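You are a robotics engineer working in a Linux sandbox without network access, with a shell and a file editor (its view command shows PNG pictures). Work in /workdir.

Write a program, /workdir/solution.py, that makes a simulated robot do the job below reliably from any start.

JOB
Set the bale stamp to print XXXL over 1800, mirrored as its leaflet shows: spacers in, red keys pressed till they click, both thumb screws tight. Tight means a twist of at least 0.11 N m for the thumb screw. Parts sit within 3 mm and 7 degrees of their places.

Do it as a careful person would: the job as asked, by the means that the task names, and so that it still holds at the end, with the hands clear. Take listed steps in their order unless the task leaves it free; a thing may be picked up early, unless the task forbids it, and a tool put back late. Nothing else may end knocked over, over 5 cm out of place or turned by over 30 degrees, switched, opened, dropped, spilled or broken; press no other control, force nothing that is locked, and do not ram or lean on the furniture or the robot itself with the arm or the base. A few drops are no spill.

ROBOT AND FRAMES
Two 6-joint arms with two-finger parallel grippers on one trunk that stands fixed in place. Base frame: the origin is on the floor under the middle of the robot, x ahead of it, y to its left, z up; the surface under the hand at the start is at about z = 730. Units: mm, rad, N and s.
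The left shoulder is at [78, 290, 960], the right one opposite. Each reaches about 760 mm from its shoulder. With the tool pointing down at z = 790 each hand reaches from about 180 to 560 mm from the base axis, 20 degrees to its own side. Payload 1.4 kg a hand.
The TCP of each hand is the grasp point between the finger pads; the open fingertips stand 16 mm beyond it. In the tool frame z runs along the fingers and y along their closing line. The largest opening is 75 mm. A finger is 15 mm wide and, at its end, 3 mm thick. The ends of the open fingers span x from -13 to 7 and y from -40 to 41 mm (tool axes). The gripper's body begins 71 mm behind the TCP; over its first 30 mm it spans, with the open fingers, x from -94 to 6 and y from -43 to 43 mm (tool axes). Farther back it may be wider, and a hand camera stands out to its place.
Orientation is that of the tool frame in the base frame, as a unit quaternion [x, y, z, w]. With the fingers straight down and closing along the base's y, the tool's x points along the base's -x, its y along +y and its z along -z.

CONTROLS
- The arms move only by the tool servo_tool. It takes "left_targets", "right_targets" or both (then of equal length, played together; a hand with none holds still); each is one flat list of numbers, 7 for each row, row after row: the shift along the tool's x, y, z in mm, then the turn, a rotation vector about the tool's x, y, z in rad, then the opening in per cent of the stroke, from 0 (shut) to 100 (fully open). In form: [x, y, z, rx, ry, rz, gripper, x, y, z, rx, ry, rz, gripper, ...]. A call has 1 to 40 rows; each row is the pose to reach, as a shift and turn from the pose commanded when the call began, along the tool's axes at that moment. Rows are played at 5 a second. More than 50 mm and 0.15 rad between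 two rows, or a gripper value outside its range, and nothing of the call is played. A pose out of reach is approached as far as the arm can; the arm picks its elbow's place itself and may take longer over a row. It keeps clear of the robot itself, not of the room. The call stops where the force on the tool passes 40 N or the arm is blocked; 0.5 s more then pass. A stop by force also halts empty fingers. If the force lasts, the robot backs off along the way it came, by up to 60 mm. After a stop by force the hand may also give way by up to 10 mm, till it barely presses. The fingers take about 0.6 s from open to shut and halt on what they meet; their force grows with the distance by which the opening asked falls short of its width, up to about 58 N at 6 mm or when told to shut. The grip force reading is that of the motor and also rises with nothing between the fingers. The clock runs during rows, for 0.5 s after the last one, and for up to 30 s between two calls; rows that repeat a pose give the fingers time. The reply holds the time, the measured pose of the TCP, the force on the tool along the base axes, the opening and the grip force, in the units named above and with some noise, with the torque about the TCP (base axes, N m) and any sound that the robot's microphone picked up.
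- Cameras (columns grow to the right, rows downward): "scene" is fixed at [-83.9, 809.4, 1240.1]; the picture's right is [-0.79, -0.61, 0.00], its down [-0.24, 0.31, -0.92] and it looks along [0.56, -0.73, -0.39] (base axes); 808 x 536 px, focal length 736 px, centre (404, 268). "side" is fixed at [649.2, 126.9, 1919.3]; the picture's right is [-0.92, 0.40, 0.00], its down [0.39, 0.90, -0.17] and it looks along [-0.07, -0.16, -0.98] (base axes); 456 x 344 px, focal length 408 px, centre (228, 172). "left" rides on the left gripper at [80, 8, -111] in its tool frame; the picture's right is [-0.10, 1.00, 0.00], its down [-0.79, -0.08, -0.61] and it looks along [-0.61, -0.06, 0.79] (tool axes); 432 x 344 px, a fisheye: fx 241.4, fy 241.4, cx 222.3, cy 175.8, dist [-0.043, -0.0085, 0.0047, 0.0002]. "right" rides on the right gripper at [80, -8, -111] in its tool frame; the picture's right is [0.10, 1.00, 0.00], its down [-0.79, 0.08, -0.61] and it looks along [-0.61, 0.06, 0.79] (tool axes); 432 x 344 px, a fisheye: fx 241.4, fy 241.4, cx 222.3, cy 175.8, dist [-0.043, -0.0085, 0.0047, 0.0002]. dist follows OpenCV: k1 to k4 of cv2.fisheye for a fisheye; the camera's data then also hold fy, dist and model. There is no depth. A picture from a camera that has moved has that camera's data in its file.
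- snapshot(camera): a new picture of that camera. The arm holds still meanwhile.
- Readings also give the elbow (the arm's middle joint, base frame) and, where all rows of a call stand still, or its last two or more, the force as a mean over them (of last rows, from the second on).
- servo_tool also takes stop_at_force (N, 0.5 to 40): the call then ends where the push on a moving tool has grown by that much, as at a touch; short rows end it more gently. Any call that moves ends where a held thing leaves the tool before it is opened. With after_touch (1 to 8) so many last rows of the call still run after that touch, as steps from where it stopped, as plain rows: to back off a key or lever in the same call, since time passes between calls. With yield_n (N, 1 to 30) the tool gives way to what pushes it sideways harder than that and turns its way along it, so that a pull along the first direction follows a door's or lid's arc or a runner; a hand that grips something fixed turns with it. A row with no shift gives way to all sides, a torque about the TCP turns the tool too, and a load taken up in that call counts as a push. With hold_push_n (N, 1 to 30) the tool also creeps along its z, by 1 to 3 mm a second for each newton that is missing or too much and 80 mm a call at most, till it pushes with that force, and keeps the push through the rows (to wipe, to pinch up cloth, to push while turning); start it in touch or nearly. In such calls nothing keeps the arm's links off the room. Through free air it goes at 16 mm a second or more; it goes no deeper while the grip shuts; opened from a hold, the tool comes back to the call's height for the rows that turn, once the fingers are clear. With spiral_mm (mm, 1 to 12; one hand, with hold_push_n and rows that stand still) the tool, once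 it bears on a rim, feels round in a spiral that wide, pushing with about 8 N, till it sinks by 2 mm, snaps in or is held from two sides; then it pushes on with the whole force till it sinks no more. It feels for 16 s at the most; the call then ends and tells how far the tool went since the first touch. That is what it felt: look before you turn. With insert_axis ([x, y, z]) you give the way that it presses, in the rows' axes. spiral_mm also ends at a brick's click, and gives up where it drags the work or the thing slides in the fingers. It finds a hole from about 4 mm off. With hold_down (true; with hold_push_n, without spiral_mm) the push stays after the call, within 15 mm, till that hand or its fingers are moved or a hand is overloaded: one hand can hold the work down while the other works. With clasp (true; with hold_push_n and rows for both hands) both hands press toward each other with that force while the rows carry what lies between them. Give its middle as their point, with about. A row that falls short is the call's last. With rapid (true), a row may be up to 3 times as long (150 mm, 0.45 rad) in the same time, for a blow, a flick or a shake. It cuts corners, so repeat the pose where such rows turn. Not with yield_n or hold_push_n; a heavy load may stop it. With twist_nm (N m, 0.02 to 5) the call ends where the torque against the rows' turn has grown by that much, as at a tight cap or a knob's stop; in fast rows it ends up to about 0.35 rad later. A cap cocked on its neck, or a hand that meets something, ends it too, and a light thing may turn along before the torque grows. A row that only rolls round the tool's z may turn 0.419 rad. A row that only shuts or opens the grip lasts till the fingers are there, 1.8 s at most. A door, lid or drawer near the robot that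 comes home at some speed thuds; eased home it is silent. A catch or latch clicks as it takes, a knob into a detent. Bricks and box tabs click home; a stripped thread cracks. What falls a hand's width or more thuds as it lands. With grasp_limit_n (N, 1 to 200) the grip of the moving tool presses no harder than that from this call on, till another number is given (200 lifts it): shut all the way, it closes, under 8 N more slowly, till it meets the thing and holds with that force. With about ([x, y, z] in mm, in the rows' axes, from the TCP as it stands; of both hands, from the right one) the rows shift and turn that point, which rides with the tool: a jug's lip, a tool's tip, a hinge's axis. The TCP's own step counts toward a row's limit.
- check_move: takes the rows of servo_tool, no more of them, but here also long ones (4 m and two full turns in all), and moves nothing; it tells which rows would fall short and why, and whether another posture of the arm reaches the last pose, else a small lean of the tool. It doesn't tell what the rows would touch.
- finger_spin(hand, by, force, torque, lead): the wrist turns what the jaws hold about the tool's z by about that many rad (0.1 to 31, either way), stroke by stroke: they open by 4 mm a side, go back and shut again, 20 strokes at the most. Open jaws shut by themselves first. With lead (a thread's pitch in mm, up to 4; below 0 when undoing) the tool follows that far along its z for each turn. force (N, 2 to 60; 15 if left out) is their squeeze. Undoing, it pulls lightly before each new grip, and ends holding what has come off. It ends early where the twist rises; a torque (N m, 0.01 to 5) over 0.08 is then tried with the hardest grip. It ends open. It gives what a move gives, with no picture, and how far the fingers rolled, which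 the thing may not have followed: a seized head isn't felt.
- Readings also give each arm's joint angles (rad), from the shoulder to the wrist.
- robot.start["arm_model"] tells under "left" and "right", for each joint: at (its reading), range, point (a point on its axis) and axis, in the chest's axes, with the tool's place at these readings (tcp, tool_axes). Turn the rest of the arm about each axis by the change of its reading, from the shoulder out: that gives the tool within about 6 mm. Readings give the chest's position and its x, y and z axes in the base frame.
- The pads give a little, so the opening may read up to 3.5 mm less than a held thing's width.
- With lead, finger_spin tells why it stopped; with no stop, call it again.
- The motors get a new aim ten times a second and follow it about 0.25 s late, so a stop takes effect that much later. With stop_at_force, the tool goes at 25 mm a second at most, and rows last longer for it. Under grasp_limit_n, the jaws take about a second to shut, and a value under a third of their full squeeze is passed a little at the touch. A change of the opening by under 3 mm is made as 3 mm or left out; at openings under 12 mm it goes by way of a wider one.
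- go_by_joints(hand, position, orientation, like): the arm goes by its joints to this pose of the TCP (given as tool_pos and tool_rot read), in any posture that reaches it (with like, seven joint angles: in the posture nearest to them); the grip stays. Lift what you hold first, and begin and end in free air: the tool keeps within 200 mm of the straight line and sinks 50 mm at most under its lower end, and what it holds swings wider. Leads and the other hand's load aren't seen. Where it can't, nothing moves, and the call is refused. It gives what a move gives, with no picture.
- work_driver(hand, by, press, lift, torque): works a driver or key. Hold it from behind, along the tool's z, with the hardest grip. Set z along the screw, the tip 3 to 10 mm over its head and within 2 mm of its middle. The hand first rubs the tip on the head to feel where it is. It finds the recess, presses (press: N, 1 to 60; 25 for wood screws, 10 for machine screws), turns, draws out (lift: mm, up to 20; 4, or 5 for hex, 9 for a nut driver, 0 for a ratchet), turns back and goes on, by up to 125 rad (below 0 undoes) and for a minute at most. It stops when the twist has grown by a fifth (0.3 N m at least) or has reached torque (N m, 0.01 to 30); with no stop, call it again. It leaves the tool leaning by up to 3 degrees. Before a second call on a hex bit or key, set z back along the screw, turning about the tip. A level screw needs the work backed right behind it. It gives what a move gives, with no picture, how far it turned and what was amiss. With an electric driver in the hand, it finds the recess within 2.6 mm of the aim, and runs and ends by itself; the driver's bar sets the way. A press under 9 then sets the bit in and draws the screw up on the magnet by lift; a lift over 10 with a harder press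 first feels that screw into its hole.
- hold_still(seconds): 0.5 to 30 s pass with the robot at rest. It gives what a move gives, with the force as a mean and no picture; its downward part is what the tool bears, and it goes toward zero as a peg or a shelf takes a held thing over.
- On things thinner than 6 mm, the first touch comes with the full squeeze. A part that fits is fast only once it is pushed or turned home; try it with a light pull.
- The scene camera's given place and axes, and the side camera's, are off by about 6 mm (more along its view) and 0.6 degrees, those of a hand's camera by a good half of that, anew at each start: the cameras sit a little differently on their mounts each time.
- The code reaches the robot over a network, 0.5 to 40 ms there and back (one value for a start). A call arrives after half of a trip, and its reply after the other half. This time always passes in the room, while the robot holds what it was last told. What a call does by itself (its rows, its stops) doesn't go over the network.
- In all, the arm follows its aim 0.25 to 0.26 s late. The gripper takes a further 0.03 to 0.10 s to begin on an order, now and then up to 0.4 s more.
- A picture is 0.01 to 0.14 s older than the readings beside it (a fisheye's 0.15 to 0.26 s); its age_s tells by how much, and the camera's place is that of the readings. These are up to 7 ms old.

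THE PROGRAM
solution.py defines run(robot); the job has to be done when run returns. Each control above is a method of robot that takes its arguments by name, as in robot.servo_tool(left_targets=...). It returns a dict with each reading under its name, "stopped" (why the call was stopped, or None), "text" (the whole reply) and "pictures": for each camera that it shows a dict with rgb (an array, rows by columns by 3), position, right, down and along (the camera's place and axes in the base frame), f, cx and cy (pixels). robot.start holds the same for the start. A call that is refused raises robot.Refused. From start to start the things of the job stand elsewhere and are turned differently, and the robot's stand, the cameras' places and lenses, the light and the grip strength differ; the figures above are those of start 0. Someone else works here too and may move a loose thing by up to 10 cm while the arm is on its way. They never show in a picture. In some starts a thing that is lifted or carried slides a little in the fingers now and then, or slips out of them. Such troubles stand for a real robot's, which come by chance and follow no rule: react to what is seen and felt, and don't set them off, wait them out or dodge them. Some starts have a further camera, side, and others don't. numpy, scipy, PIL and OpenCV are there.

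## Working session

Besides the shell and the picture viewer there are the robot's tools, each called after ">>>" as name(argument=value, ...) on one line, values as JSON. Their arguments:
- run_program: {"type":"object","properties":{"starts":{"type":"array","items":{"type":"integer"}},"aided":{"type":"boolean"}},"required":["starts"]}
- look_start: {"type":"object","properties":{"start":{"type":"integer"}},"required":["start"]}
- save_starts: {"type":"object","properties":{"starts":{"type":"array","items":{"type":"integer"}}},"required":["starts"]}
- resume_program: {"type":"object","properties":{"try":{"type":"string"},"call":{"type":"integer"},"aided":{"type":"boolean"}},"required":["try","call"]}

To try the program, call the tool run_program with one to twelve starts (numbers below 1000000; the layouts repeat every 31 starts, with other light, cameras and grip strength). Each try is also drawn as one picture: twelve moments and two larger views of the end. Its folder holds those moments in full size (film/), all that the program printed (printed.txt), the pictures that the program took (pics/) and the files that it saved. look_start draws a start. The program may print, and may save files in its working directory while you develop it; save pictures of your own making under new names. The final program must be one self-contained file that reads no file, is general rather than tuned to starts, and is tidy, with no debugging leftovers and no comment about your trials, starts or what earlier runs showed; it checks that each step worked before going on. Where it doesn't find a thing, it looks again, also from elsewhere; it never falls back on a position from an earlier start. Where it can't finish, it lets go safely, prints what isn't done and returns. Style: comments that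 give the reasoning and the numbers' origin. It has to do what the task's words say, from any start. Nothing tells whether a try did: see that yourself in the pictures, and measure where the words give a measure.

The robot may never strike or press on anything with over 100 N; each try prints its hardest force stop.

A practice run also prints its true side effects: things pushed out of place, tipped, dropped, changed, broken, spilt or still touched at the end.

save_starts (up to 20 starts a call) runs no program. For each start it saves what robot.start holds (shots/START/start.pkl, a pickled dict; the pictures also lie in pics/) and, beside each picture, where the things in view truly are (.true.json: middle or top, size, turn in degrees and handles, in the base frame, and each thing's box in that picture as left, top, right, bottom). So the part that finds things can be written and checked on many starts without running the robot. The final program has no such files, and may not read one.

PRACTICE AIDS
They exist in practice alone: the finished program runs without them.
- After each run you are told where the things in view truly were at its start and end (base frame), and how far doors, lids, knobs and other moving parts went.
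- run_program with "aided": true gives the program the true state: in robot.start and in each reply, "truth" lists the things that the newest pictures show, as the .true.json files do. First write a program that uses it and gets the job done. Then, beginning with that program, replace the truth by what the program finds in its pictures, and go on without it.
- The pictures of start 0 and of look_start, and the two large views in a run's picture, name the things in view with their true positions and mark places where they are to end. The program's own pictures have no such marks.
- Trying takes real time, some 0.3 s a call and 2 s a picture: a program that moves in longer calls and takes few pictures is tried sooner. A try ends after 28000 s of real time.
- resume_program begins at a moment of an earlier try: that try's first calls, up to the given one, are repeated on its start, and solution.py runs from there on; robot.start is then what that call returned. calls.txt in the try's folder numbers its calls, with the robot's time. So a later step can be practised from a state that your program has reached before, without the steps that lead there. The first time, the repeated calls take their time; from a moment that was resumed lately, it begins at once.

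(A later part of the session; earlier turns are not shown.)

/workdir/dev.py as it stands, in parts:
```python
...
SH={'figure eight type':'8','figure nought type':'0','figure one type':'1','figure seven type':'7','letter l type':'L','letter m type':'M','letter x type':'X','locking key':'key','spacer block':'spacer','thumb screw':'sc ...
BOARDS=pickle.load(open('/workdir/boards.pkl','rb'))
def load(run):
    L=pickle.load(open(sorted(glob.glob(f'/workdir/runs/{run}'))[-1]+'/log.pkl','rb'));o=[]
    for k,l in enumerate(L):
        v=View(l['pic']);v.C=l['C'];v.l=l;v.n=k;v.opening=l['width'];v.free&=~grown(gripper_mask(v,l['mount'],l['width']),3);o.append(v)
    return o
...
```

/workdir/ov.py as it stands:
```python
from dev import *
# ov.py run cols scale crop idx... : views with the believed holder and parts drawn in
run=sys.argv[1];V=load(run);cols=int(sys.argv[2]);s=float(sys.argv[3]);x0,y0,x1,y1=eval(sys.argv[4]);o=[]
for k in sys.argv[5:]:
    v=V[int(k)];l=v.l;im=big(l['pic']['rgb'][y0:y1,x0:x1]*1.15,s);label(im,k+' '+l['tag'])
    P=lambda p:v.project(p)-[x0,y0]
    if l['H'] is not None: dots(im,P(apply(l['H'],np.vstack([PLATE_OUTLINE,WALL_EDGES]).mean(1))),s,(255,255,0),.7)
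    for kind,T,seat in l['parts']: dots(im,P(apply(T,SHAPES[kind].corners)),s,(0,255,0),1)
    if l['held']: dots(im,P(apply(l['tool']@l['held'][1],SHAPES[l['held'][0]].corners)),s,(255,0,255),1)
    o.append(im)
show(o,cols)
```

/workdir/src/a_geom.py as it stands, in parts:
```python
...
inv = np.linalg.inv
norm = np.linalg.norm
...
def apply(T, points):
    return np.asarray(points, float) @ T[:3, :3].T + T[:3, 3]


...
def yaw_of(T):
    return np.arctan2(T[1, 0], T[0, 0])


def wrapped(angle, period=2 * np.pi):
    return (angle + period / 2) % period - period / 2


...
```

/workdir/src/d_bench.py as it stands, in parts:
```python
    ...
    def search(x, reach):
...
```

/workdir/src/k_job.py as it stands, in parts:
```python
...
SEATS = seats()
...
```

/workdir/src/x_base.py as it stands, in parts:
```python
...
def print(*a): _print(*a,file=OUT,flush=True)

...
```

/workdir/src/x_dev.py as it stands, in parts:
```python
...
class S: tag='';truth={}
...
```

>>> run_program(starts=[12,2,20,30,0,16], aided=true)

```text
start 12: the program ran to its end; ended at 1284 s after 420 calls; force stops 0; side effects: none; picture: runs/016_start12/film.png
truly, at the start (base frame, mm): letter x type middle [229.0, 168.0, 752.0], turned -63.0 degrees; letter x type middle [447.0, 389.0, 752.0], turned 156.0 degrees; letter x type middle [306.0, 400.0, 752.0], turned 128.0 degrees; letter l type middle [528.0, 126.0, 752.0], turned -122.0 degrees; spacer block middle [271.0, 144.0, 750.0], turned 75.0 degrees; figure one type middle [476.0, 273.0, 752.0], turned -156.0 degrees; figure eight type middle [274.0, 80.0, 752.0], turned 103.0 degrees; figure nought type middle [372.0, 374.0, 752.0], turned 93.0 degrees; figure nought type middle [334.0, 71.0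, 752.0], turned 39.0 degrees; spacer block middle [321.0, 126.0, 750.0], turned 1.0 degrees; locking key middle [454.0, -109.0, 751.0], turned -159.0 degrees; locking key middle [279.0, -63.0, 751.0], turned 10.0 degrees; thumb screw middle [526.0, -69.0, 751.0], turned 62.0 degrees; thumb screw middle [221.0, 90.0, 751.0], turned -76.0 degrees; figure seven type middle [270.0, 226.0, 752.0], turned -85.0 degrees; letter m type middle [335.0, 164.0, 752.0], turned -95.0 degrees
truly, at the end (base frame, mm): letter x type middle [448.0, 74.0, 758.0], turned 78.0 degrees; letter x type middle [445.0, 32.0, 760.0], turned 85.0 degrees; letter x type middle [447.0, 52.0, 760.0], turned 85.0 degrees; letter l type middle [450.0, 95.0, 760.0], turned -95.0 degrees; spacer block middle [453.0, 124.0, 758.0], turned -95.0 degrees; figure one type middle [389.0, 34.0, 760.0], turned -95.0 degrees; figure eight type middle [390.0, 51.0, 760.0], turned 85.0 degrees; figure nought type middle [392.0, 72.0, 760.0], turned 85.0 degrees; figure nought type middle [394.0, 93.0, 760.0], turned -95.0 degrees; spacer block middle [396.0, 114.0, 758.0], turned -95.0 degrees; locking key middle [508.0, 137.0, 751.0], turned 89.0 degrees; locking key middle [455.0, 159.0, 755.0], turned 67.0 degrees; thumb screw middle [526.0, -69.0, 751.0], turned 62.0 degrees; thumb screw middle [221.0, 90.0, 751.0], turned -76.0 degrees; small square tray middle [320.0, -390.0, 741.0], turned -90.0 degrees; thread reel middle [365.0, -280.0, 757.0], turned 90.0 degrees
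61 TROUBLE the key did not go into its channel
80 TROUBLE a key did not click
100 TROUBLE the key did not go into its channel
114 TROUBLE no loose spacer was found
126 TROUBLE no loose spacer was found
138 TROUBLE no loose spacer was found
138 undone [8, 10, 11, 12, 13]
1094 225

start 2: the program ran to its end; ended at 1467 s after 533 calls; force stops 0; side effects: none; picture: runs/016_start2/film.png
truly, at the start (base frame, mm): letter x type middle [375.0, 49.0, 752.0], turned 154.0 degrees; letter x type middle [431.0, 110.0, 752.0], turned 59.0 degrees; letter x type middle [361.0, -4.0, 752.0], turned -51.0 degrees; letter l type middle [321.0, -63.0, 752.0], turned 124.0 degrees; spacer block middle [441.0, 49.0, 750.0], turned -40.0 degrees; figure one type middle [538.0, 270.0, 752.0], turned -111.0 degrees; figure eight type middle [519.0, 343.0, 752.0], turned 75.0 degrees; figure nought type middle [324.0, 379.0, 752.0], turned -67.0 degrees; figure nought type middle [400.0, 398.0, 752.0], turned 168.0 degrees; spacer block middle [426.0, -191.0, 750.0], turned 84.0 degrees; locking key middle [534.0, -102.0, 751.0], turned -90.0 degrees; locking key middle [340.0, -127.0, 751.0], turned -34.0 degrees; thumb screw middle [647.0, -10.0, 751.0], turned -67.0 degrees; thumb screw middle [513.0, -183.0, 751.0], turned -134.0 degrees; figure seven type middle [370.0, 226.0, 752.0], turned -85.0 degrees; letter m type middle [435.0, 164.0, 752.0], turned -95.0 degrees
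truly, at the end (base frame, mm): letter x type middle [501.0, 21.0, 760.0], turned -106.0 degrees; letter x type middle [490.0, -18.0, 760.0], turned 74.0 degrees; letter x type middle [495.0, 1.0, 760.0], turned -106.0 degrees; letter l type middle [506.0, 39.0, 760.0], turned -106.0 degrees; spacer block middle [511.0, 56.0, 758.0], turned -105.0 degrees; figure one type middle [434.0, -6.0, 760.0], turned -106.0 degrees; figure eight type middle [439.0, 11.0, 760.0], turned -106.0 degrees; figure nought type middle [445.0, 30.0, 760.0], turned -106.0 degrees; figure nought type middle [451.0, 51.0, 760.0], turned 74.0 degrees; spacer block middle [456.0, 70.0, 758.0], turned 74.0 degrees; locking key middle [460.0, 86.0, 759.0], turned -107.0 degrees; locking key middle [514.0, 71.0, 759.0], turned -105.0 degrees; thumb screw middle [451.0, -51.0, 760.0], turned -70.0 degrees; thumb screw middle [498.0, 115.0, 760.0], turned -146.0 degrees; small square tray middle [420.0, -390.0, 741.0], turned -90.0 degrees; spare label bundle middle [385.0, -278.0, 742.0], turned -84.0 degrees
68 TROUBLE a key did not click
113 undone []
1364 127

start 20: the program ran to its end; ended at 1422 s after 479 calls; force stops 0; side effects: none; picture: runs/016_start20/film.png
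truly, at the start (base frame, mm): letter x type middle [468.0, 236.0, 752.0], turned 111.0 degrees; letter x type middle [536.0, 162.0, 752.0], turned 3.0 degrees; letter x type middle [470.0, 89.0, 752.0], turned -32.0 degrees; letter l type middle [260.0, 149.0, 742.0], turned -179.0 degrees; spacer block middle [351.0, -40.0, 750.0], turned -90.0 degrees; figure one type middle [329.0, 268.0, 752.0], turned -115.0 degrees; figure eight type middle [297.0, -247.0, 752.0], turned 62.0 degrees; figure nought type middle [552.0, 90.0, 752.0], turned 143.0 degrees; figure nought type middle [366.0, 168.0, 752.0], turned -121.0 degrees; spacer block middle [572.0, -242.0, 750.0], turned 95.0 degrees; locking key middle [592.0, -299.0, 751.0], turned -129.0 degrees; locking key middle [363.0, -175.0, 751.0], turned -77.0 degrees; thumb screw middle [420.0, -286.0, 751.0], turned -161.0 degrees; thumb screw middle [590.0, -179.0, 751.0], turned -90.0 degrees; blue work board middle [435.0, -50.0, 742.0], turned -90.0 degrees; stamp type holder middle [495.0, -89.0, 749.0], turned -90.0 degrees
truly, at the end (base frame, mm): letter x type middle [503.0, -61.0, 760.0], turned 100.0 degrees; letter x type middle [499.0, -42.0, 760.0], turned -80.0 degrees; letter x type middle [506.0, -81.0, 760.0], turned -80.0 degrees; letter l type middle [496.0, -23.0, 760.0], turned -80.0 degrees; spacer block middle [493.0, -6.0, 758.0], turned -80.0 degrees; figure one type middle [451.0, -93.0, 760.0], turned -81.0 degrees; figure eight type middle [448.0, -76.0, 760.0], turned 99.0 degrees; figure nought type middle [445.0, -56.0, 760.0], turned 99.0 degrees; figure nought type middle [442.0, -34.0, 760.0], turned 99.0 degrees; spacer block middle [438.0, -16.0, 758.0], turned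 -81.0 degrees; locking key middle [436.0, -1.0, 760.0], turned -80.0 degrees; locking key middle [490.0, 11.0, 759.0], turned -79.0 degrees; thumb screw middle [420.0, -286.0, 751.0], turned -161.0 degrees; thumb screw middle [590.0, -179.0, 751.0], turned -90.0 degrees; spare label bundle middle [335.0, -428.0, 742.0], turned -84.0 degrees; thread reel middle [415.0, -430.0, 757.0], turned 90.0 degrees
39 TROUBLE a part slipped out of the fingers
92 TROUBLE a key did not click
105 TROUBLE a key did not click
118 TROUBLE a key did not click
131 TROUBLE a key did not click
144 TROUBLE a key did not click
144 undone [11, 12, 13]
1169 230

start 30: the program ran to its end; ended at 1316 s after 428 calls; force stops 0; side effects: none; picture: runs/016_start30/film.png
truly, at the start (base frame, mm): letter x type middle [398.0, 96.0, 752.0], turned 124.0 degrees; letter x type middle [587.0, 418.0, 752.0], turned 79.0 degrees; letter x type middle [387.0, 16.0, 752.0], turned 139.0 degrees; letter l type middle [544.0, 311.0, 752.0], turned -144.0 degrees; spacer block middle [624.0, 212.0, 750.0], turned 91.0 degrees; figure one type middle [502.0, 320.0, 752.0], turned -115.0 degrees; figure eight type middle [354.0, 77.0, 752.0], turned 97.0 degrees; figure nought type middle [429.0, 336.0, 752.0], turned -157.0 degrees; figure nought type middle [387.0, 461.0, 752.0], turned 45.0 degrees; spacer block middle [563.0, -133.0, 750.0], turned 81.0 degrees; locking key middle [456.0, 178.0, 751.0], turned 0.0 degrees; locking key middle [330.0, 122.0, 751.0], turned -73.0 degrees; thumb screw middle [471.0, -132.0, 751.0], turned -153.0 degrees; thumb screw middle [374.0, 143.0, 751.0], turned 14.0 degrees; spare label bundle middle [385.0, -228.0, 742.0], turned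 -84.0 degrees; thread reel middle [465.0, -230.0, 757.0], turned 90.0 degrees
truly, at the end (base frame, mm): letter x type middle [464.0, -8.0, 760.0], turned -110.0 degrees; letter x type middle [478.0, 29.0, 760.0], turned -110.0 degrees; letter x type middle [470.0, 11.0, 760.0], turned 70.0 degrees; letter l type middle [484.0, 47.0, 760.0], turned -110.0 degrees; spacer block middle [438.0, 82.0, 758.0], turned 70.0 degrees; figure one type middle [410.0, 9.0, 760.0], turned -110.0 degrees; figure eight type middle [416.0, 25.0, 760.0], turned 70.0 degrees; figure nought type middle [431.0, 64.0, 760.0], turned 70.0 degrees; figure nought type middle [423.0, 44.0, 760.0], turned -110.0 degrees; spacer block middle [490.0, 63.0, 758.0], turned 70.0 degrees; locking key middle [496.0, 79.0, 759.0], turned 70.0 degrees; locking key middle [444.0, 99.0, 759.0], turned -110.0 degrees; thumb screw middle [471.0, -132.0, 751.0], turned -153.0 degrees; thumb screw middle [496.0, 157.0, 751.0], turned -58.0 degrees; small square tray middle [420.0, -340.0, 741.0], turned -90.0 degrees; figure seven type middle [370.0, 276.0, 752.0], turned -85.0 degrees
70 TROUBLE a screw did not go into its hole
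87 TROUBLE the fingers did not close on the screw's head
100 TROUBLE the screw is not where it was
113 TROUBLE the screw is not where it was
126 TROUBLE the screw is not where it was
138 TROUBLE the right hand did not get to its place
138 undone [12, 13]
1101 222

start 0: the program ran to its end; ended at 1169 s after 377 calls; force stops 0; side effects: none; picture: runs/016_start0/film.png
truly, at the start (base frame, mm): letter x type middle [393.0, 57.0, 752.0], turned 30.0 degrees; letter x type middle [329.0, 327.0, 752.0], turned -40.0 degrees; letter x type middle [527.0, 214.0, 752.0], turned 6.0 degrees; letter l type middle [323.0, 236.0, 752.0], turned 121.0 degrees; spacer block middle [506.0, -226.0, 750.0], turned 126.0 degrees; figure one type middle [583.0, 314.0, 752.0], turned -96.0 degrees; figure eight type middle [466.0, -79.0, 752.0], turned 87.0 degrees; figure nought type middle [460.0, 216.0, 752.0], turned -13.0 degrees; figure nought type middle [426.0, 388.0, 741.0], turned -176.0 degrees; spacer block middle [679.0, -261.0, 741.0], turned -114.0 degrees; locking key middle [378.0, -94.0, 751.0], turned 99.0 degrees; locking key middle [582.0, -227.0, 751.0], turned 5.0 degrees; thumb screw middle [311.0, -5.0, 741.0], turned -100.0 degrees; thumb screw middle [343.0, -166.0, 751.0], turned -167.0 degrees; figure seven type middle [370.0, 176.0, 752.0], turned -85.0 degrees; spare label bundle middle [385.0, -328.0, 742.0], turned -84.0 degrees
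truly, at the end (base frame, mm): letter x type middle [524.0, -69.0, 760.0], turned 114.0 degrees; letter x type middle [507.0, -33.0, 760.0], turned -66.0 degrees; letter x type middle [516.0, -51.0, 760.0], turned -66.0 degrees; letter l type middle [499.0, -15.0, 760.0], turned -67.0 degrees; spacer block middle [487.0, 11.0, 758.0], turned 113.0 degrees; figure one type middle [473.0, -95.0, 760.0], turned -66.0 degrees; figure eight type middle [466.0, -79.0, 760.0], turned 114.0 degrees; figure nought type middle [458.0, -60.0, 760.0], turned -66.0 degrees; figure nought type middle [449.0, -40.0, 760.0], turned 114.0 degrees; spacer block middle [436.0, -161.0, 751.0], turned -150.0 degrees; locking key middle [378.0, -94.0, 751.0], turned 99.0 degrees; locking key middle [582.0, -227.0, 751.0], turned 5.0 degrees; thumb screw middle [311.0, -5.0, 741.0], turned -100.0 degrees; thumb screw middle [343.0, -166.0, 751.0], turned -166.0 degrees; spare label bundle middle [385.0, -328.0, 742.0], turned -84.0 degrees; small square tray middle [420.0, -440.0, 741.0], turned -90.0 degrees
30 TROUBLE a part slipped out of the fingers
77 TROUBLE a part has been moved
90 TROUBLE a part has been moved
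103 TROUBLE a part has been moved
116 TROUBLE a part has been moved
129 TROUBLE a part has been moved
129 undone [9, 10, 11, 12, 13]
976 217

start 16: the program crashed; ended at 742 s after 261 calls; force stops 0; side effects: none; picture: runs/016_start16/film.png
truly, at the start (base frame, mm): letter x type middle [347.0, 206.0, 752.0], turned -9.0 degrees; letter x type middle [456.0, 287.0, 752.0], turned -86.0 degrees; letter x type middle [338.0, -71.0, 752.0], turned 7.0 degrees; letter l type middle [327.0, 147.0, 752.0], turned 119.0 degrees; spacer block middle [538.0, -297.0, 750.0], turned -135.0 degrees; figure one type middle [395.0, 19.0, 752.0], turned -139.0 degrees; figure eight type middle [327.0, -169.0, 752.0], turned -53.0 degrees; figure nought type middle [444.0, -60.0, 752.0], turned 61.0 degrees; figure nought type middle [559.0, 204.0, 752.0], turned -44.0 degrees; spacer block middle [406.0, -136.0, 750.0], turned -108.0 degrees; locking key middle [620.0, -130.0, 751.0], turned -16.0 degrees; locking key middle [671.0, -69.0, 737.0], turned 166.0 degrees; thumb screw middle [443.0, -296.0, 751.0], turned 119.0 degrees; thumb screw middle [666.0, -217.0, 742.0], turned -87.0 degrees; figure seven type middle [370.0, 126.0, 752.0], turned -85.0 degrees; letter m type middle [435.0, 64.0, 752.0], turned -95.0 degrees
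truly, at the end (base frame, mm): letter x type middle [516.0, -84.0, 760.0], turned -66.0 degrees; letter x type middle [508.0, -66.0, 760.0], turned -66.0 degrees; letter x type middle [524.0, -103.0, 760.0], turned -66.0 degrees; letter l type middle [500.0, -49.0, 760.0], turned -66.0 degrees; spacer block middle [438.0, -48.0, 758.0], turned 114.0 degrees; figure one type middle [474.0, -128.0, 760.0], turned -66.0 degrees; figure eight type middle [467.0, -112.0, 760.0], turned -66.0 degrees; figure nought type middle [458.0, -93.0, 760.0], turned -66.0 degrees; figure nought type middle [450.0, -73.0, 760.0], turned -66.0 degrees; spacer block middle [489.0, -24.0, 756.0], turned -54.0 degrees; locking key middle [543.0, -35.0, 747.0], turned -178.0 degrees; locking key middle [671.0, -69.0, 737.0], turned 166.0 degrees; thumb screw middle [443.0, -296.0, 751.0], turned 119.0 degrees; thumb screw middle [666.0, -217.0, 742.0], turned -87.0 degrees; stamp type holder middle [495.0, -108.0, 749.0], turned -66.0 degrees; blue work board middle [485.0, 0.0, 742.0], turned -90.0 degrees
68 TROUBLE the key did not go into its channel
617 82
Traceback (most recent call last):
  File "solution.py", line 2079, in run
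    job.step()
    ~~~~~~~~^^
  File "solution.py", line 1778, in step
    return self.fill(seat)
           ~~~~~~~~~^^^^^^
  File "solution.py", line 1797, in fill
    return self.transfer(*min(plans, key=lambda plan: plan[0].cost), seat)
           ~~~~~~~~~~~~~^^^^^^^^^^^^^^^^^^^^^^^^^^^^^^^^^^^^^^^^^^^^^^^^^^
  File "solution.py", line 1884, in transfer
    self.set_block(arm, goal, seat)
    ~~~~~~~~~~~~~~^^^^^^^^^^^^^^^^^
  File "solution.py", line 1967, in set_block
    raise Trouble(f"the {part.kind} did not go into its channel")
<run_path>.Trouble: the key did not go into its channel

During handling of the above exception, another exception occurred:

Traceback (most recent call last):
  File "solution.py", line 2130, in run
    try: _run(Spy(robot))
         ~~~~^^^^^^^^^^^^
  File "solution.py", line 2083, in run
    job.recover()
    ~~~~~~~~~~~^^
  File "solution.py", line 2068, in recover
    self.put_down(arm, resting(arm.part.shape, (PINCHINGS[h, t] @ arm.held)[:3, :3], spots[s], 0))
    ~~~~~~~~~~~~~^^^^^^^^^^^^^^^^^^^^^^^^^^^^^^^^^^^^^^^^^^^^^^^^^^^^^^^^^^^^^^^^^^^^^^^^^^^^^^^^^
  File "solution.py", line 1938, in put_down
    raise Trouble(f"the {part.kind} did not come to rest as it was put down")
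<run_path>.Trouble: the key did not come to rest as it was put down
```

```bash
cd /workdir && cat > lg.sh <<'E'
#!/bin/bash
# lg.sh run from to : the log between two looks, without tours
awk -v a=$2 -v b=$3 '/^  look /{n=$2} n>=a&&n<=b' runs/$1/out.txt | grep -v ' tour \|^still\|^survey' | sed -E 's/ M \[[^]]*\]//; s/  +/ /g; s/\[ /[/g; s/(\.[0-9])[0-9]\]/\1]/g' | cut -c1-${4:-130}
E
chmod +x lg.sh; ./lg.sh 016_start12 50 58; echo ------; ./lg.sh 016_start16 56 60; grep -h '^still' runs/016_start12/out.txt | tail -14 | cut -c1-22 | tr '\n' ' '; python ov.py 016_start12 3 1.5 60,0,380,260 51 52 55 57 58 60
```

```text
 look 50 l carry [0.31 -0.52 -0.2] 0.78 0.66 [20.62 35.81 -4.7] 
in hand [-0.2 0.64 -4.2] 0.36 0.46
 land l set_block h26 off [-1.4 -2. 15.4] lag [4 -31 -11 51 17 15] [-2.7, -4.2, 28.1] [0.57 0.91 1.29 0.99 1.66 -1.1]
 in [-7.51 -2.09 16.9] l 482.4 at [-13.26 64.63 52.8] F [-2.7, -4.2, 28.1] w 21.0
 look 51 l carry [0.88 -0.34 0.3] 0.78 0.64 [20.5 35.77 -4.7] 
in hand [-1.46 1.85 -0.9] 0.45 0.46
 land l set_block h26 off [-3.1 0. 4. ] lag [0 -11 1 15 22 7] [-1.2, 1.7, 5.9] [0.57 0.93 1.29 0.97 1.68 -1.1]
 in [-9.42 -0.17 5.4] l 488.8 at [-16.06 66.65 43.3 ] F [-1.2, 1.7, 5.9] w 21.0
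 slid [-3.34 -1.27 5.7] l 490.8 at [-9.77 65.17 43.5] F [0.4, 0.7, 6.4] w 21.0
 down [-7.4 -0.93 4.0] l 492.1 at [-13.54 65.65 41.8] F [0.1, 0.6, 10.5] w 21.1
 look 52 l set_block [0.26 -0.07 0.2] 0.80 0.61 [20.57 35.54 -4.8] 
seated spacer [0.56 -0.14 0. 0. 0. 0.0] 0.22 True
transfer spacer [-26.29 -63.57 10.5 ] [0. 0. 1.] left 0.20 True tilt 12 [-13.66 10.33 18.5 ] [0. 0. 1.]
 look 53 l take [-0.24 0.36 -0.2] 0.84 0.60 [20.86 35.43 -4.7] 
refit [0.04 -0.31 0. 0. 0. -0.0] 0.52
 shut l 511.8 at [-26.08 -66.38 28.7] F [-1.0, 0.2, 0.7] w 21.0
 look 54 l carry [-0.38 0.15 -0.1] 0.78 0.64 [20.38 35.95 -4.7] 
in hand [-0.06 -0.02 1.3] 0.42 0.42
 in [-7.03 -1.18 1.1] l 522.5 at [-23.85 10.35 37.7] F [-0.5, -0.7, -0.2] w 21.0
 slid [1.89 -1.59 0.2] l 524.4 at [-14.91 9.23 36.9] F [-0.8, 2.8, 0.8] w 21.0
 down [0.42 -1.13 -0.3] l 525.7 at [-16.31 9.78 36.3] F [-0.5, 0.4, 8.8] w 21.0
 look 55 l set_block [0.19 0.38 0.5] 0.76 0.68 [20.2 35.7 -4.7] 
seated spacer [-1.24 -0.31 0. 0. 0. 0.0] 0.48 True
transfer key [162.34 -106. 11. ] [0. 0. 1.] left 0.14 True tilt 0 [-23.3 67.44 19. ] [0. 0. 1.]
 look 56 l take [-0.38 0.11 0.5] 0.81 0.70 [18.98 35.91 -4.6] 
refit [0.42 0.23 0. 0. 0. 0.0] 0.56
 shut l 546.7 at [162.7 -104.57 27.9] F [-1.0, 1.5, 0.8] w 21.0
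 look 57 l carry [0.62 0.34 1.0] 0.81 0.65 [20.51 35.7 -4.7] 
in hand [0.62 0.37 -1.9] 0.51 0.62
 in [-6.51 0.26 14.9] l 557.9 at [-27.12 67.96 51.2] F [-0.3, -0.5, 0.9] w 21.0
 slid [0.79 -1. 13.9] l 559.9 at [-19.65 66.17 50.2] F [-1.7, 3.3, 0.7] w 21.0
 down [-7.92 -1.47 7.6] l 562.6 at [-27.74 66.31 43.7] F [0.1, 0.5, 17.4] w 21.0
 look 58 l carry [0.51 -0.08 0.1] 0.80 0.65 [20.54 35.59 -4.7] 
in hand [-0.29 -0.06 -2.8] 0.59 0.64
 in [-5.89 0.57 14.4] l 569.1 at [-25.85 68.12 50.5] F [0.3, -0.2, 1.2] w 21.0
 slid [0.45 -1.28 13.8] l 571.0 at [-19.4 65.81 49.8] F [-1.6, 3.1, 0.2] w 21.0
 down [-8.28 -0.85 7.3] l 573.8 at [-27.41 66.83 43.2] F [0.2, -0.6, 15.3] w 21.0
------
 look 56 l set_block [-0.32 1.14 1.8] 0.87 0.82 [72.08 -5.7 23.7] 
seated 0 [1.52 -0.07 0. 0. 0. 0.0] 0.64 True
transfer spacer [135.15 -78.8 10.5 ] [0. 0. 1.] right 0.15 True tilt 0 [32.43 7.43 18.5 ] [0. 0. 1.]
 look 57 r take [-0.4 -0.03 0.4] 0.77 0.76 [72.41 -5.7 23.7] 
refit [0.22 0.01 0. 0. 0. -0. ] 0.61
 shut r 610.6 at [135.12 -78.34 28.3] F [0.5, 0.6, 4.8] w 21.0
 land r carry h12 off [0.9 -0.9 -3.6] lag [-1 5 -4 10 7 6] [0.3, 0.7, 0.0] [0.5 1.04 0.95 1.09 1.6 1.6 ]
 look 58 r carry [0.51 -0.02 0.0] 0.84 0.79 [72.39 -5.85 23.5] 
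in hand [0.71 1.19 -1.3] 0.30 0.46
 in [-5.71 -0.1 3.1] r 623.3 at [28.93 5.65 40.6] F [-0.1, 0.3, 0.8] w 21.0
 slid [-1.06 0.21 2.8] r 625.2 at [33.53 7.97 40.3] F [1.9, 3.0, 2.7] w 21.0
 down [-3.47 -0.64 0.1] r 626.5 at [31.64 6.26 37.6] F [1.0, 1.3, 4.2] w 21.0
 look 59 r set_block [1.18 0.18 -0.4] 0.84 0.80 [72.27 -5.64 23.7] 
seated spacer [-0.96 0.45 0. 0. 0. -0.0] 0.21 True
transfer spacer [297.29 53.47 10.5 ] [0. 0. 1.] right 0.15 True tilt 0 [54.25 -44.15 18.5 ] [0. 0. 1.]
 look 60 r take [-0.66 0.26 0.6] 0.78 0.76 [72.87 -5.48 23.8] 
refit [-0.29 -0.02 0. 0. 0. 0.0] 0.53
 shut r 645.5 at [295.43 54.65 28.8] F [3.8, 1.1, 4.4] w 21.0
still L 0.902317270527 still 1 0.940244853800 still X 0.940466805546 still 8 0.984150756846 still X 0.893166633068 still 0 0.931957943204 still spacer 0.8746293 still 0 0.980348550586 still X 0.932653671271 still L 0.913108715125 still 1 0.960633314462 still X 0.955376642676 still 8 0.981987230853 still X 0.920328987025 
```

View /workdir/v/a.png

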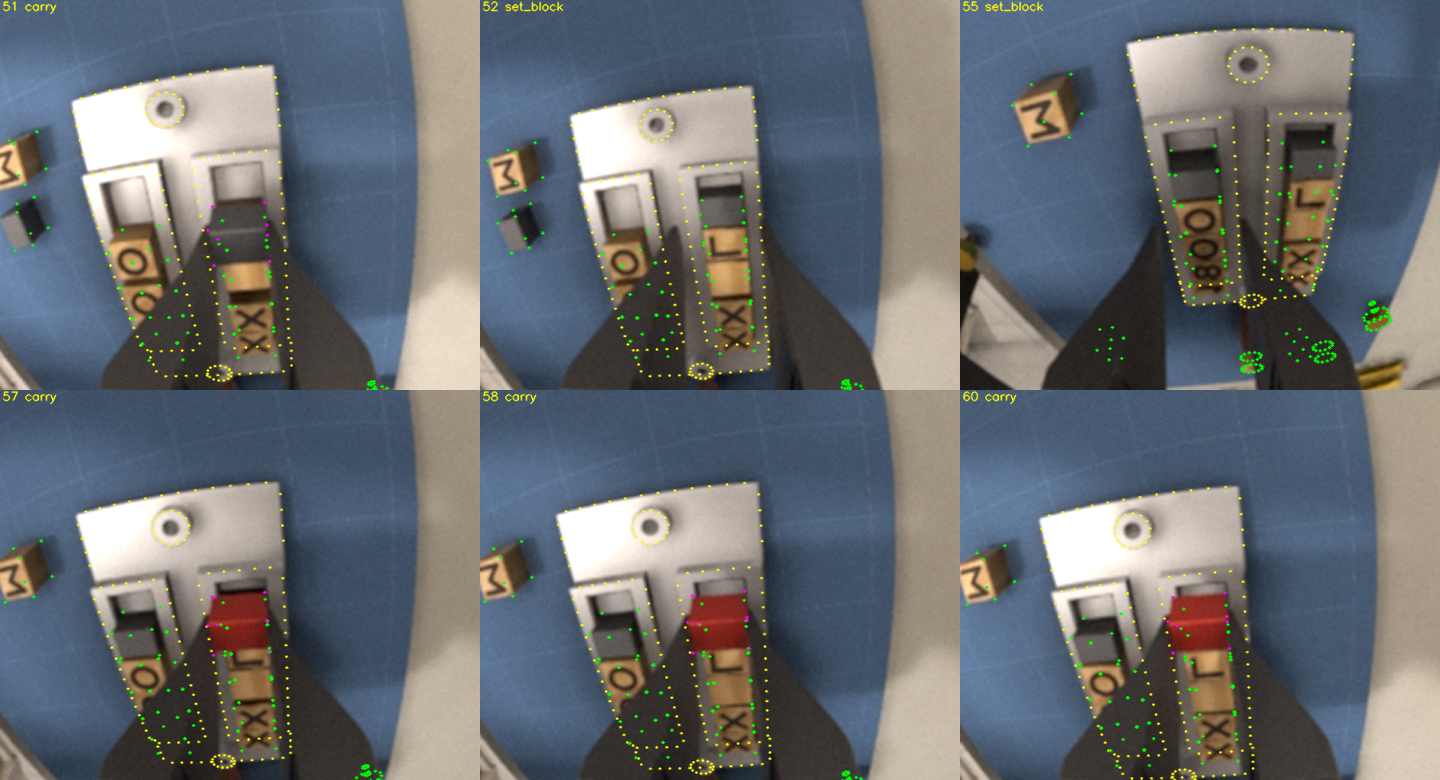

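```bash
cd /workdir && ./lg.sh 016_start12 26 37 | grep -v 'refit\|shut\|take\|look'; python ov.py 016_start12 4 2 130,0,310,240 31 33 34 37; cp v/a.png v/b.png;  python ov.py 016_start16 4 2 130,0,310,240 58 59 61 64; python -c "
import cv2,numpy as np;cv2.imwrite('v/a.png',np.vstack([cv2.imread('v/b.png'),cv2.imread('v/a.png')]))"
```

```text
in hand [1.13 0.49 -0.6] 0.49 0.52
 in [-6.24 0.09 2.6] l 249.1 at [43.56 62.3 37.5] F [-0.5, -0.1, 1.3] w 21.0
 slid [-1.73 -1.83 3.2] l 251.0 at [48.14 60.06 38.0] F [-0.4, 3.5, 1.1] w 21.0
 down [-4.39 -1.01 0.5] l 252.3 at [45.67 61.09 35.3] F [-2.5, 3.0, 4.0] w 21.0
seated X [-0.38 0.08 0. 0. 0. 0.0] 0.57 True
transfer X [-68.24 -156.74 12. ] [0. 0. 1.] left 0.14 True tilt 0 [27.84 63.55 20. ] [0. 0. 1.]
in hand [0.54 0.63 -0.5] 0.45 0.54
 land l set_block h26 off [-8.4 1. 6. ] lag [-2 -9 -7 35 43 6] [-0.1, 2.5, 6.3] [0.62 0.97 1.2 0.99 1.63 -1.0]
 in [-15.09 0.35 7.7 ] l 277.5 at [18.87 64.62 43.6] F [-0.1, 2.5, 6.3] w 20.8
in hand [-0.08 -0.15 -0.0] 0.53 0.53
 in [-6.48 -0.29 2.9] l 284.2 at [26.73 63.26 38.9] F [0.1, -0.9, 3.0] w 20.8
 slid [-3.37 -1.98 3.4] l 286.1 at [30.1 61.42 39.3] F [-0.4, 4.3, 2.0] w 20.8
 down [-5.93 -1.86 0.4] l 287.5 at [27.59 61.69 36.3] F [0.9, 1.7, 4.9] w 20.8
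seated X [0.97 0.39 0. 0. 0. 0. ] 0.55 True
transfer L [-26.46 143.87 12. ] [0. 0. 1.] left 0.11 True tilt 0 [9.12 65.02 20. ] [0. 0. 1.]
in hand [1.16 1.3 0.8] 0.41 0.49
 land l set_block h26 off [-1.2 -1.9 15.8] lag [4 -31 -15 55 15 11] [-0.3, -2.4, 29.0] [0.58 0.89 1.3 0.96 1.58 -1.1]
 in [-7.28 -2. 17.3] l 310.8 at [3.45 63.39 54.7] F [-0.3, -2.4, 29.0] w 21.0
in hand [0.15 0.06 2.7] 0.48 0.51
 in [-7.07 -0.74 1.0] l 317.3 at [2.9 64.7 38.5] F [-0.5, 0.5, 0.4] w 21.0
 slid [-4.57 -1.84 2.2] l 319.2 at [5.68 63.35 39.7] F [-1.3, 3.6, 0.2] w 21.0
 down [-5.22 -1.83 -1.1] l 320.6 at [5.12 63.44 36.4] F [2.0, 0.5, 6.9] w 21.0
seated L [0.7 0.1 0. 0. 0. 0.0] 0.56 True
transfer 1 [-173.25 92.23 12. ] [0. 0. 1.] left 0.67 True tilt -12 [65.55 3.92 20. ] [0. 0. 1.]
```

View /workdir/v/a.png

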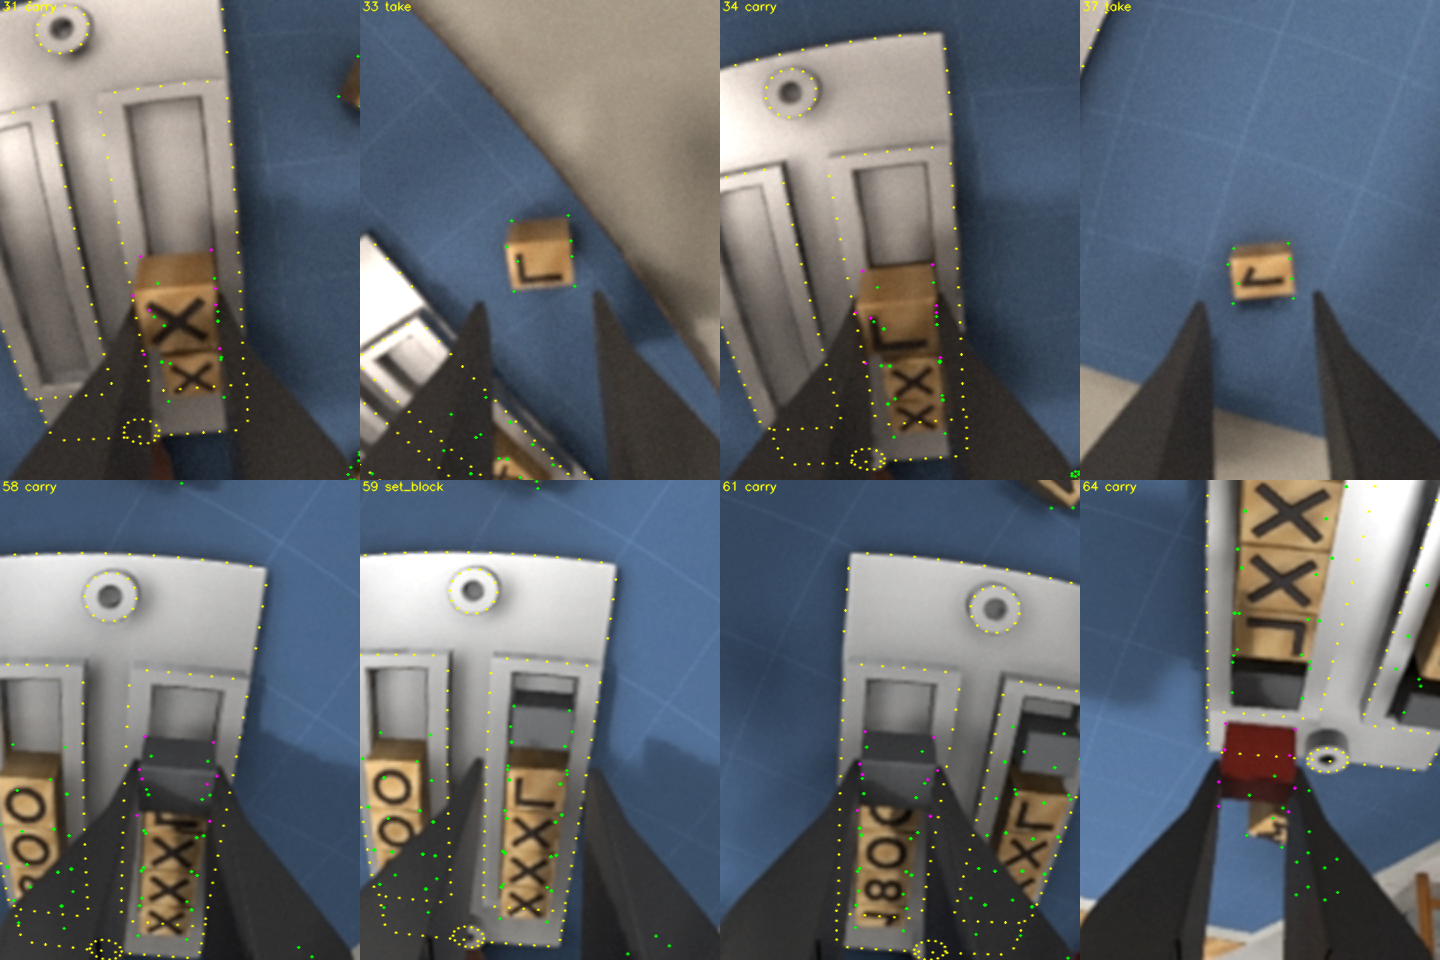

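```bash
cd /workdir && cat > rows.py <<'E'
from dev import *
import re
def rows(l,s):
    W=BOARDS[s%31];out={}
    for t in l['truth'] or []:
        if t['name'] in SH:
            p=apply(inv(W@l['H']),t['centre'])
            if abs(p[0])<100 and abs(p[1])<50:
                c=[i for i,S in enumerate(SEATS) if S.kind==SH[t['name']]]
                if not c: continue
                i=min(c,key=lambda i:norm(SEATS[i].T[:2,3]-p[:2]));out[i]=(p-SEATS[i].T[:3,3],t['tilt'])
    return out
if __name__=='__main__':
  for run in sys.argv[1:]:
    d=sorted(glob.glob('runs/'+run))[-1];s=int(d.split('start')[1]);L=pickle.load(open(d+'/log.pkl','rb'));print(run);acc=[]
    for line in open(d+'/out.txt'):
        w=line.split()
        if w[0]=='transfer': acc=[w[1],re.search(r'(left|right).*tilt (\S+)',line).expand(r'\1 t\2')[0:1]+re.search(r'tilt (\S+)',line)[1]]
        elif w[0] in('in','slid','down','calm') and '[' in w[1]+w[2] and w[1] not in 'lr':
            v=np.array(re.search(r'\[(.*?)\]',line)[1].split(),float);acc.append(('H' if w[1]=='hand' else w[0][0])+'(%.1f %.1f %.1f)'%tuple(v))
        elif w[0]=='look' and w[3]=='set_block':
            l=L[int(w[1])];r=rows(l,s);hd=np.degrees(wrapped(yaw_of(inv(l['H'])@l['tool'])+np.pi))
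            print(w[1],'h%.0f'%abs(hd),' '.join(acc),'=>',' '.join('%d:%.0f%s'%(i,p[0],'/t%d'%t if t>3 else '') for i,(p,t) in sorted(r.items()) if abs(p[0])>1.4 or t>3))
E
python rows.py 016_start12 016_start0 016_start20 016_start30
```

```text
016_start12
25 h0 X l0 H(0.6 0.6 -1.1) i(-6.7 -0.2 2.3) s(1.6 -1.8 1.0) d(0.6 -1.0 -0.2) => 
28 h0 X l0 H(1.1 0.5 -0.6) i(-6.2 0.1 2.6) s(-1.7 -1.8 3.2) d(-4.4 -1.0 0.6) => 1:-7
32 h0 X l0 H(0.5 0.6 -0.5) i(-15.1 0.3 7.7) H(-0.1 -0.1 -0.1) i(-6.5 -0.3 3.0) s(-3.4 -2.0 3.5) d(-5.9 -1.9 0.5) => 2:-10
36 h0 L l0 H(1.2 1.3 0.9) i(-7.3 -2.0 17.4) H(0.1 0.1 2.8) i(-7.1 -0.7 1.0) s(-4.6 -1.8 2.2) d(-5.2 -1.8 -1.1) => 2:-9/t90 3:-12
39 h180 1 l-12 H(0.4 0.4 -1.3) i(-6.6 -0.9 0.3) s(2.1 -1.1 0.7) d(2.0 -1.9 -0.1) => 2:-9/t90 3:-12
42 h0 8 l0 H(0.9 1.0 -0.1) i(-5.5 0.0 1.6) s(-0.8 -2.0 2.6) d(-3.2 -0.3 0.9) => 2:-9/t90 3:-12 5:-6
45 h0 0 l0 H(0.0 0.1 -0.8) i(-6.7 -0.1 1.8) s(-0.8 -1.3 2.3) d(-2.7 -2.2 -0.2) => 2:-9/t90 3:-12 6:-5
48 h0 0 l0 H(0.8 0.4 -0.5) i(-5.4 -1.1 1.9) s(0.8 -2.2 1.0) d(-2.2 -1.7 -1.6) => 0:1 2:-9/t90 3:-12 6:2 7:-3
52 h0 spacer l0 H(-0.2 0.6 -4.2) i(-7.5 -2.1 17.0) H(-1.5 1.9 -0.9) i(-9.4 -0.2 5.5) s(-3.3 -1.3 5.8) d(-7.4 -0.9 4.1) => 2:-4/t90 3:-7 6:2 7:-3 8:-8
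55 h0 spacer l12 H(-0.1 -0.0 1.4) i(-7.0 -1.2 1.1) s(1.9 -1.6 0.3) d(0.4 -1.1 -0.3) => 1:2 2:-3/t90 3:-7 6:2 7:2 8:-8
78 h0 key l0 H(0.8 0.9 -5.0) i(-5.8 0.6 14.4) s(0.8 -1.7 14.8) d(-8.6 -0.5 7.3) H(0.0 0.0 0.0) i(-5.7 0.8 15.2) s(1.5 -1.3 14.3) d(-7.4 -1.9 6.8) => 2:-1/t90 3:-3 6:2 7:2 8:-4 10:-12
016_start0
22 h180 X r12 H(1.0 4.0 4.2) i(-6.2 -0.7 3.3) s(1.0 -0.6 2.3) d(-2.2 -1.2 -2.1) => 
25 h0 X l25 H(0.2 0.7 5.4) i(-6.0 -0.6 3.4) s(0.4 -3.0 0.7) d(-0.7 -1.7 -2.1) => 
28 h0 X l25 H(-0.2 1.2 5.4) i(-6.0 -0.7 2.5) s(1.3 -2.2 1.0) d(0.4 -0.9 -0.9) => 
48 h0 L l25 H(0.1 0.2 1.4) i(-6.1 -0.7 2.6) s(1.1 -2.2 0.4) d(-0.1 -0.5 -1.2) => 
54 h0 1 r0 H(1.5 0.8 -1.1) i(-6.8 -0.1 2.3) s(0.5 -0.6 2.6) d(-0.4 -0.2 -0.5) => 
57 h180 8 r0 H(-0.5 2.6 -1.7) i(-6.1 -0.6 3.6) s(-0.9 -0.1 2.2) d(-1.6 -1.3 -1.6) => 
60 h0 0 l25 H(0.2 0.9 6.4) i(-6.5 0.5 2.5) s(0.5 -1.2 0.5) d(0.5 -0.1 -0.2) => 4:1 5:1 6:2
69 h0 0 l12 H(0.4 0.7 2.9) i(-6.7 0.0 1.6) s(1.2 -1.4 1.4) d(1.3 -0.1 -1.2) => 6:2 7:2
72 h0 spacer r-12 H(-0.9 0.8 -1.7) i(-6.4 -0.6 2.6) s(-4.9 -1.2 1.7) d(-5.1 -0.5 1.9) => 6:1 7:1 8:-12
016_start20
28 h180 X r12 H(-0.2 0.9 1.8) i(-6.9 0.1 3.1) s(1.0 -0.1 0.1) d(-1.4 -0.6 -1.3) => 
34 h0 X r-12 H(1.1 0.2 -0.2) i(-5.2 0.4 2.1) s(-2.9 0.9 3.8) d(-5.5 0.2 0.7) => 1:-6
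37 h0 X l25 H(-0.2 -0.0 0.4) i(-6.3 -0.1 2.1) s(2.7 -2.3 1.6) d(1.8 -1.0 -1.2) => 
62 h0 L r-12 H(2.7 2.0 0.0) i(-6.1 -0.3 2.4) s(0.5 1.1 4.0) d(-3.7 0.7 1.4) => 3:-8
68 h180 1 r0 H(0.1 4.0 2.1) i(-7.2 -0.1 2.5) s(-0.9 0.8 1.0) d(-1.1 0.3 -2.5) => 3:-8
71 h180 8 r0 H(0.5 2.1 -0.6) i(-5.5 0.2 3.2) s(0.7 1.1 0.9) d(0.1 0.4 -1.2) => 3:-8
74 h0 0 l25 H(0.4 0.6 6.2) i(-6.4 0.1 4.3) s(1.5 -2.6 1.1) d(0.1 -1.7 -0.9) => 0:2 1:1 3:-7 5:1 6:2
77 h0 0 l12 H(0.4 0.5 2.8) i(-5.2 -0.0 2.0) s(1.9 -1.1 1.8) d(0.7 -1.0 -0.5) => 0:1 3:-8 6:2 7:1
80 h0 spacer l25 H(-1.6 3.4 1.2) i(-6.3 -0.4 1.9) s(2.9 -1.4 0.4) d(1.3 -0.5 -2.6) => 
83 h180 spacer r0 H(0.9 1.7 1.1) i(-7.2 0.9 5.4) s(1.2 1.1 1.6) d(1.3 1.0 0.4) => 7:2 9:2
86 h0 key l25 H(-0.1 1.0 -3.4) i(-5.2 0.1 16.8) s(2.8 -0.5 13.2) d(1.2 -0.7 1.1) => 4:2 5:2 7:2 9:2
90 h180 key r25 H(0.1 -0.2 -3.2) i(-5.0 1.9 16.4) s(1.1 2.1 14.7) d(-0.1 -0.9 -0.2) => 7:2 9:2 10:-2 11:2
016_start30
29 h180 X l-12 H(-0.1 0.0 -1.9) i(-6.6 0.1 1.9) s(4.0 -0.1 1.6) d(2.6 0.1 -0.0) => 
32 h180 X l-12 H(0.1 0.0 -0.5) i(-7.7 0.1 3.0) s(3.9 0.7 1.7) d(3.4 -0.7 -0.4) => 
35 h180 X l-25 H(1.1 1.3 -1.0) i(-6.9 0.5 2.7) s(3.6 0.1 2.4) d(1.8 -0.1 0.7) => 
38 h179 L l12 H(-0.9 0.5 -0.8) i(-6.4 -0.0 1.4) s(1.8 -0.9 1.4) d(0.8 -0.1 -1.6) => 
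41 h180 1 l0 H(0.2 0.1 -2.3) i(-6.6 0.3 1.9) s(3.1 -0.9 0.6) d(1.7 -0.7 -1.0) => 
44 h0 8 l0 H(0.5 1.1 -1.0) i(-5.6 0.6 2.8) s(2.0 -1.2 2.0) d(-0.9 -1.1 0.4) => 5:-4
47 h0 0 l0 H(-0.2 -0.2 2.0) i(-6.1 0.1 1.7) s(2.5 -0.4 1.4) d(0.7 -0.4 0.2) => 
50 h0 0 l0 H(-0.3 1.5 -1.9) i(-5.7 0.4 2.3) s(3.4 -0.9 2.2) d(0.3 -0.5 -0.7) => 7:-3
53 h180 spacer r25 H(2.0 1.1 1.7) i(-6.7 0.0 5.6) s(-0.2 -1.1 0.7) d(-0.6 -0.9 -1.6) => 7:-3
59 h0 spacer l0 H(-1.6 1.6 -1.8) i(-6.2 0.8 2.4) s(1.5 -0.3 2.0) d(-0.5 -0.9 -0.4) => 7:2 9:-5
62 h180 key l0 H(0.1 1.5 -4.8) i(-6.5 0.1 14.3) s(2.5 2.3 16.3) d(0.7 0.0 0.3) => 9:-6 10:-3
66 h0 key l0 H(0.5 0.7 1.4) i(-6.2 0.9 15.2) s(4.2 1.6 14.0) d(-0.7 -0.2 3.0) => 6:2 7:2 9:2
```

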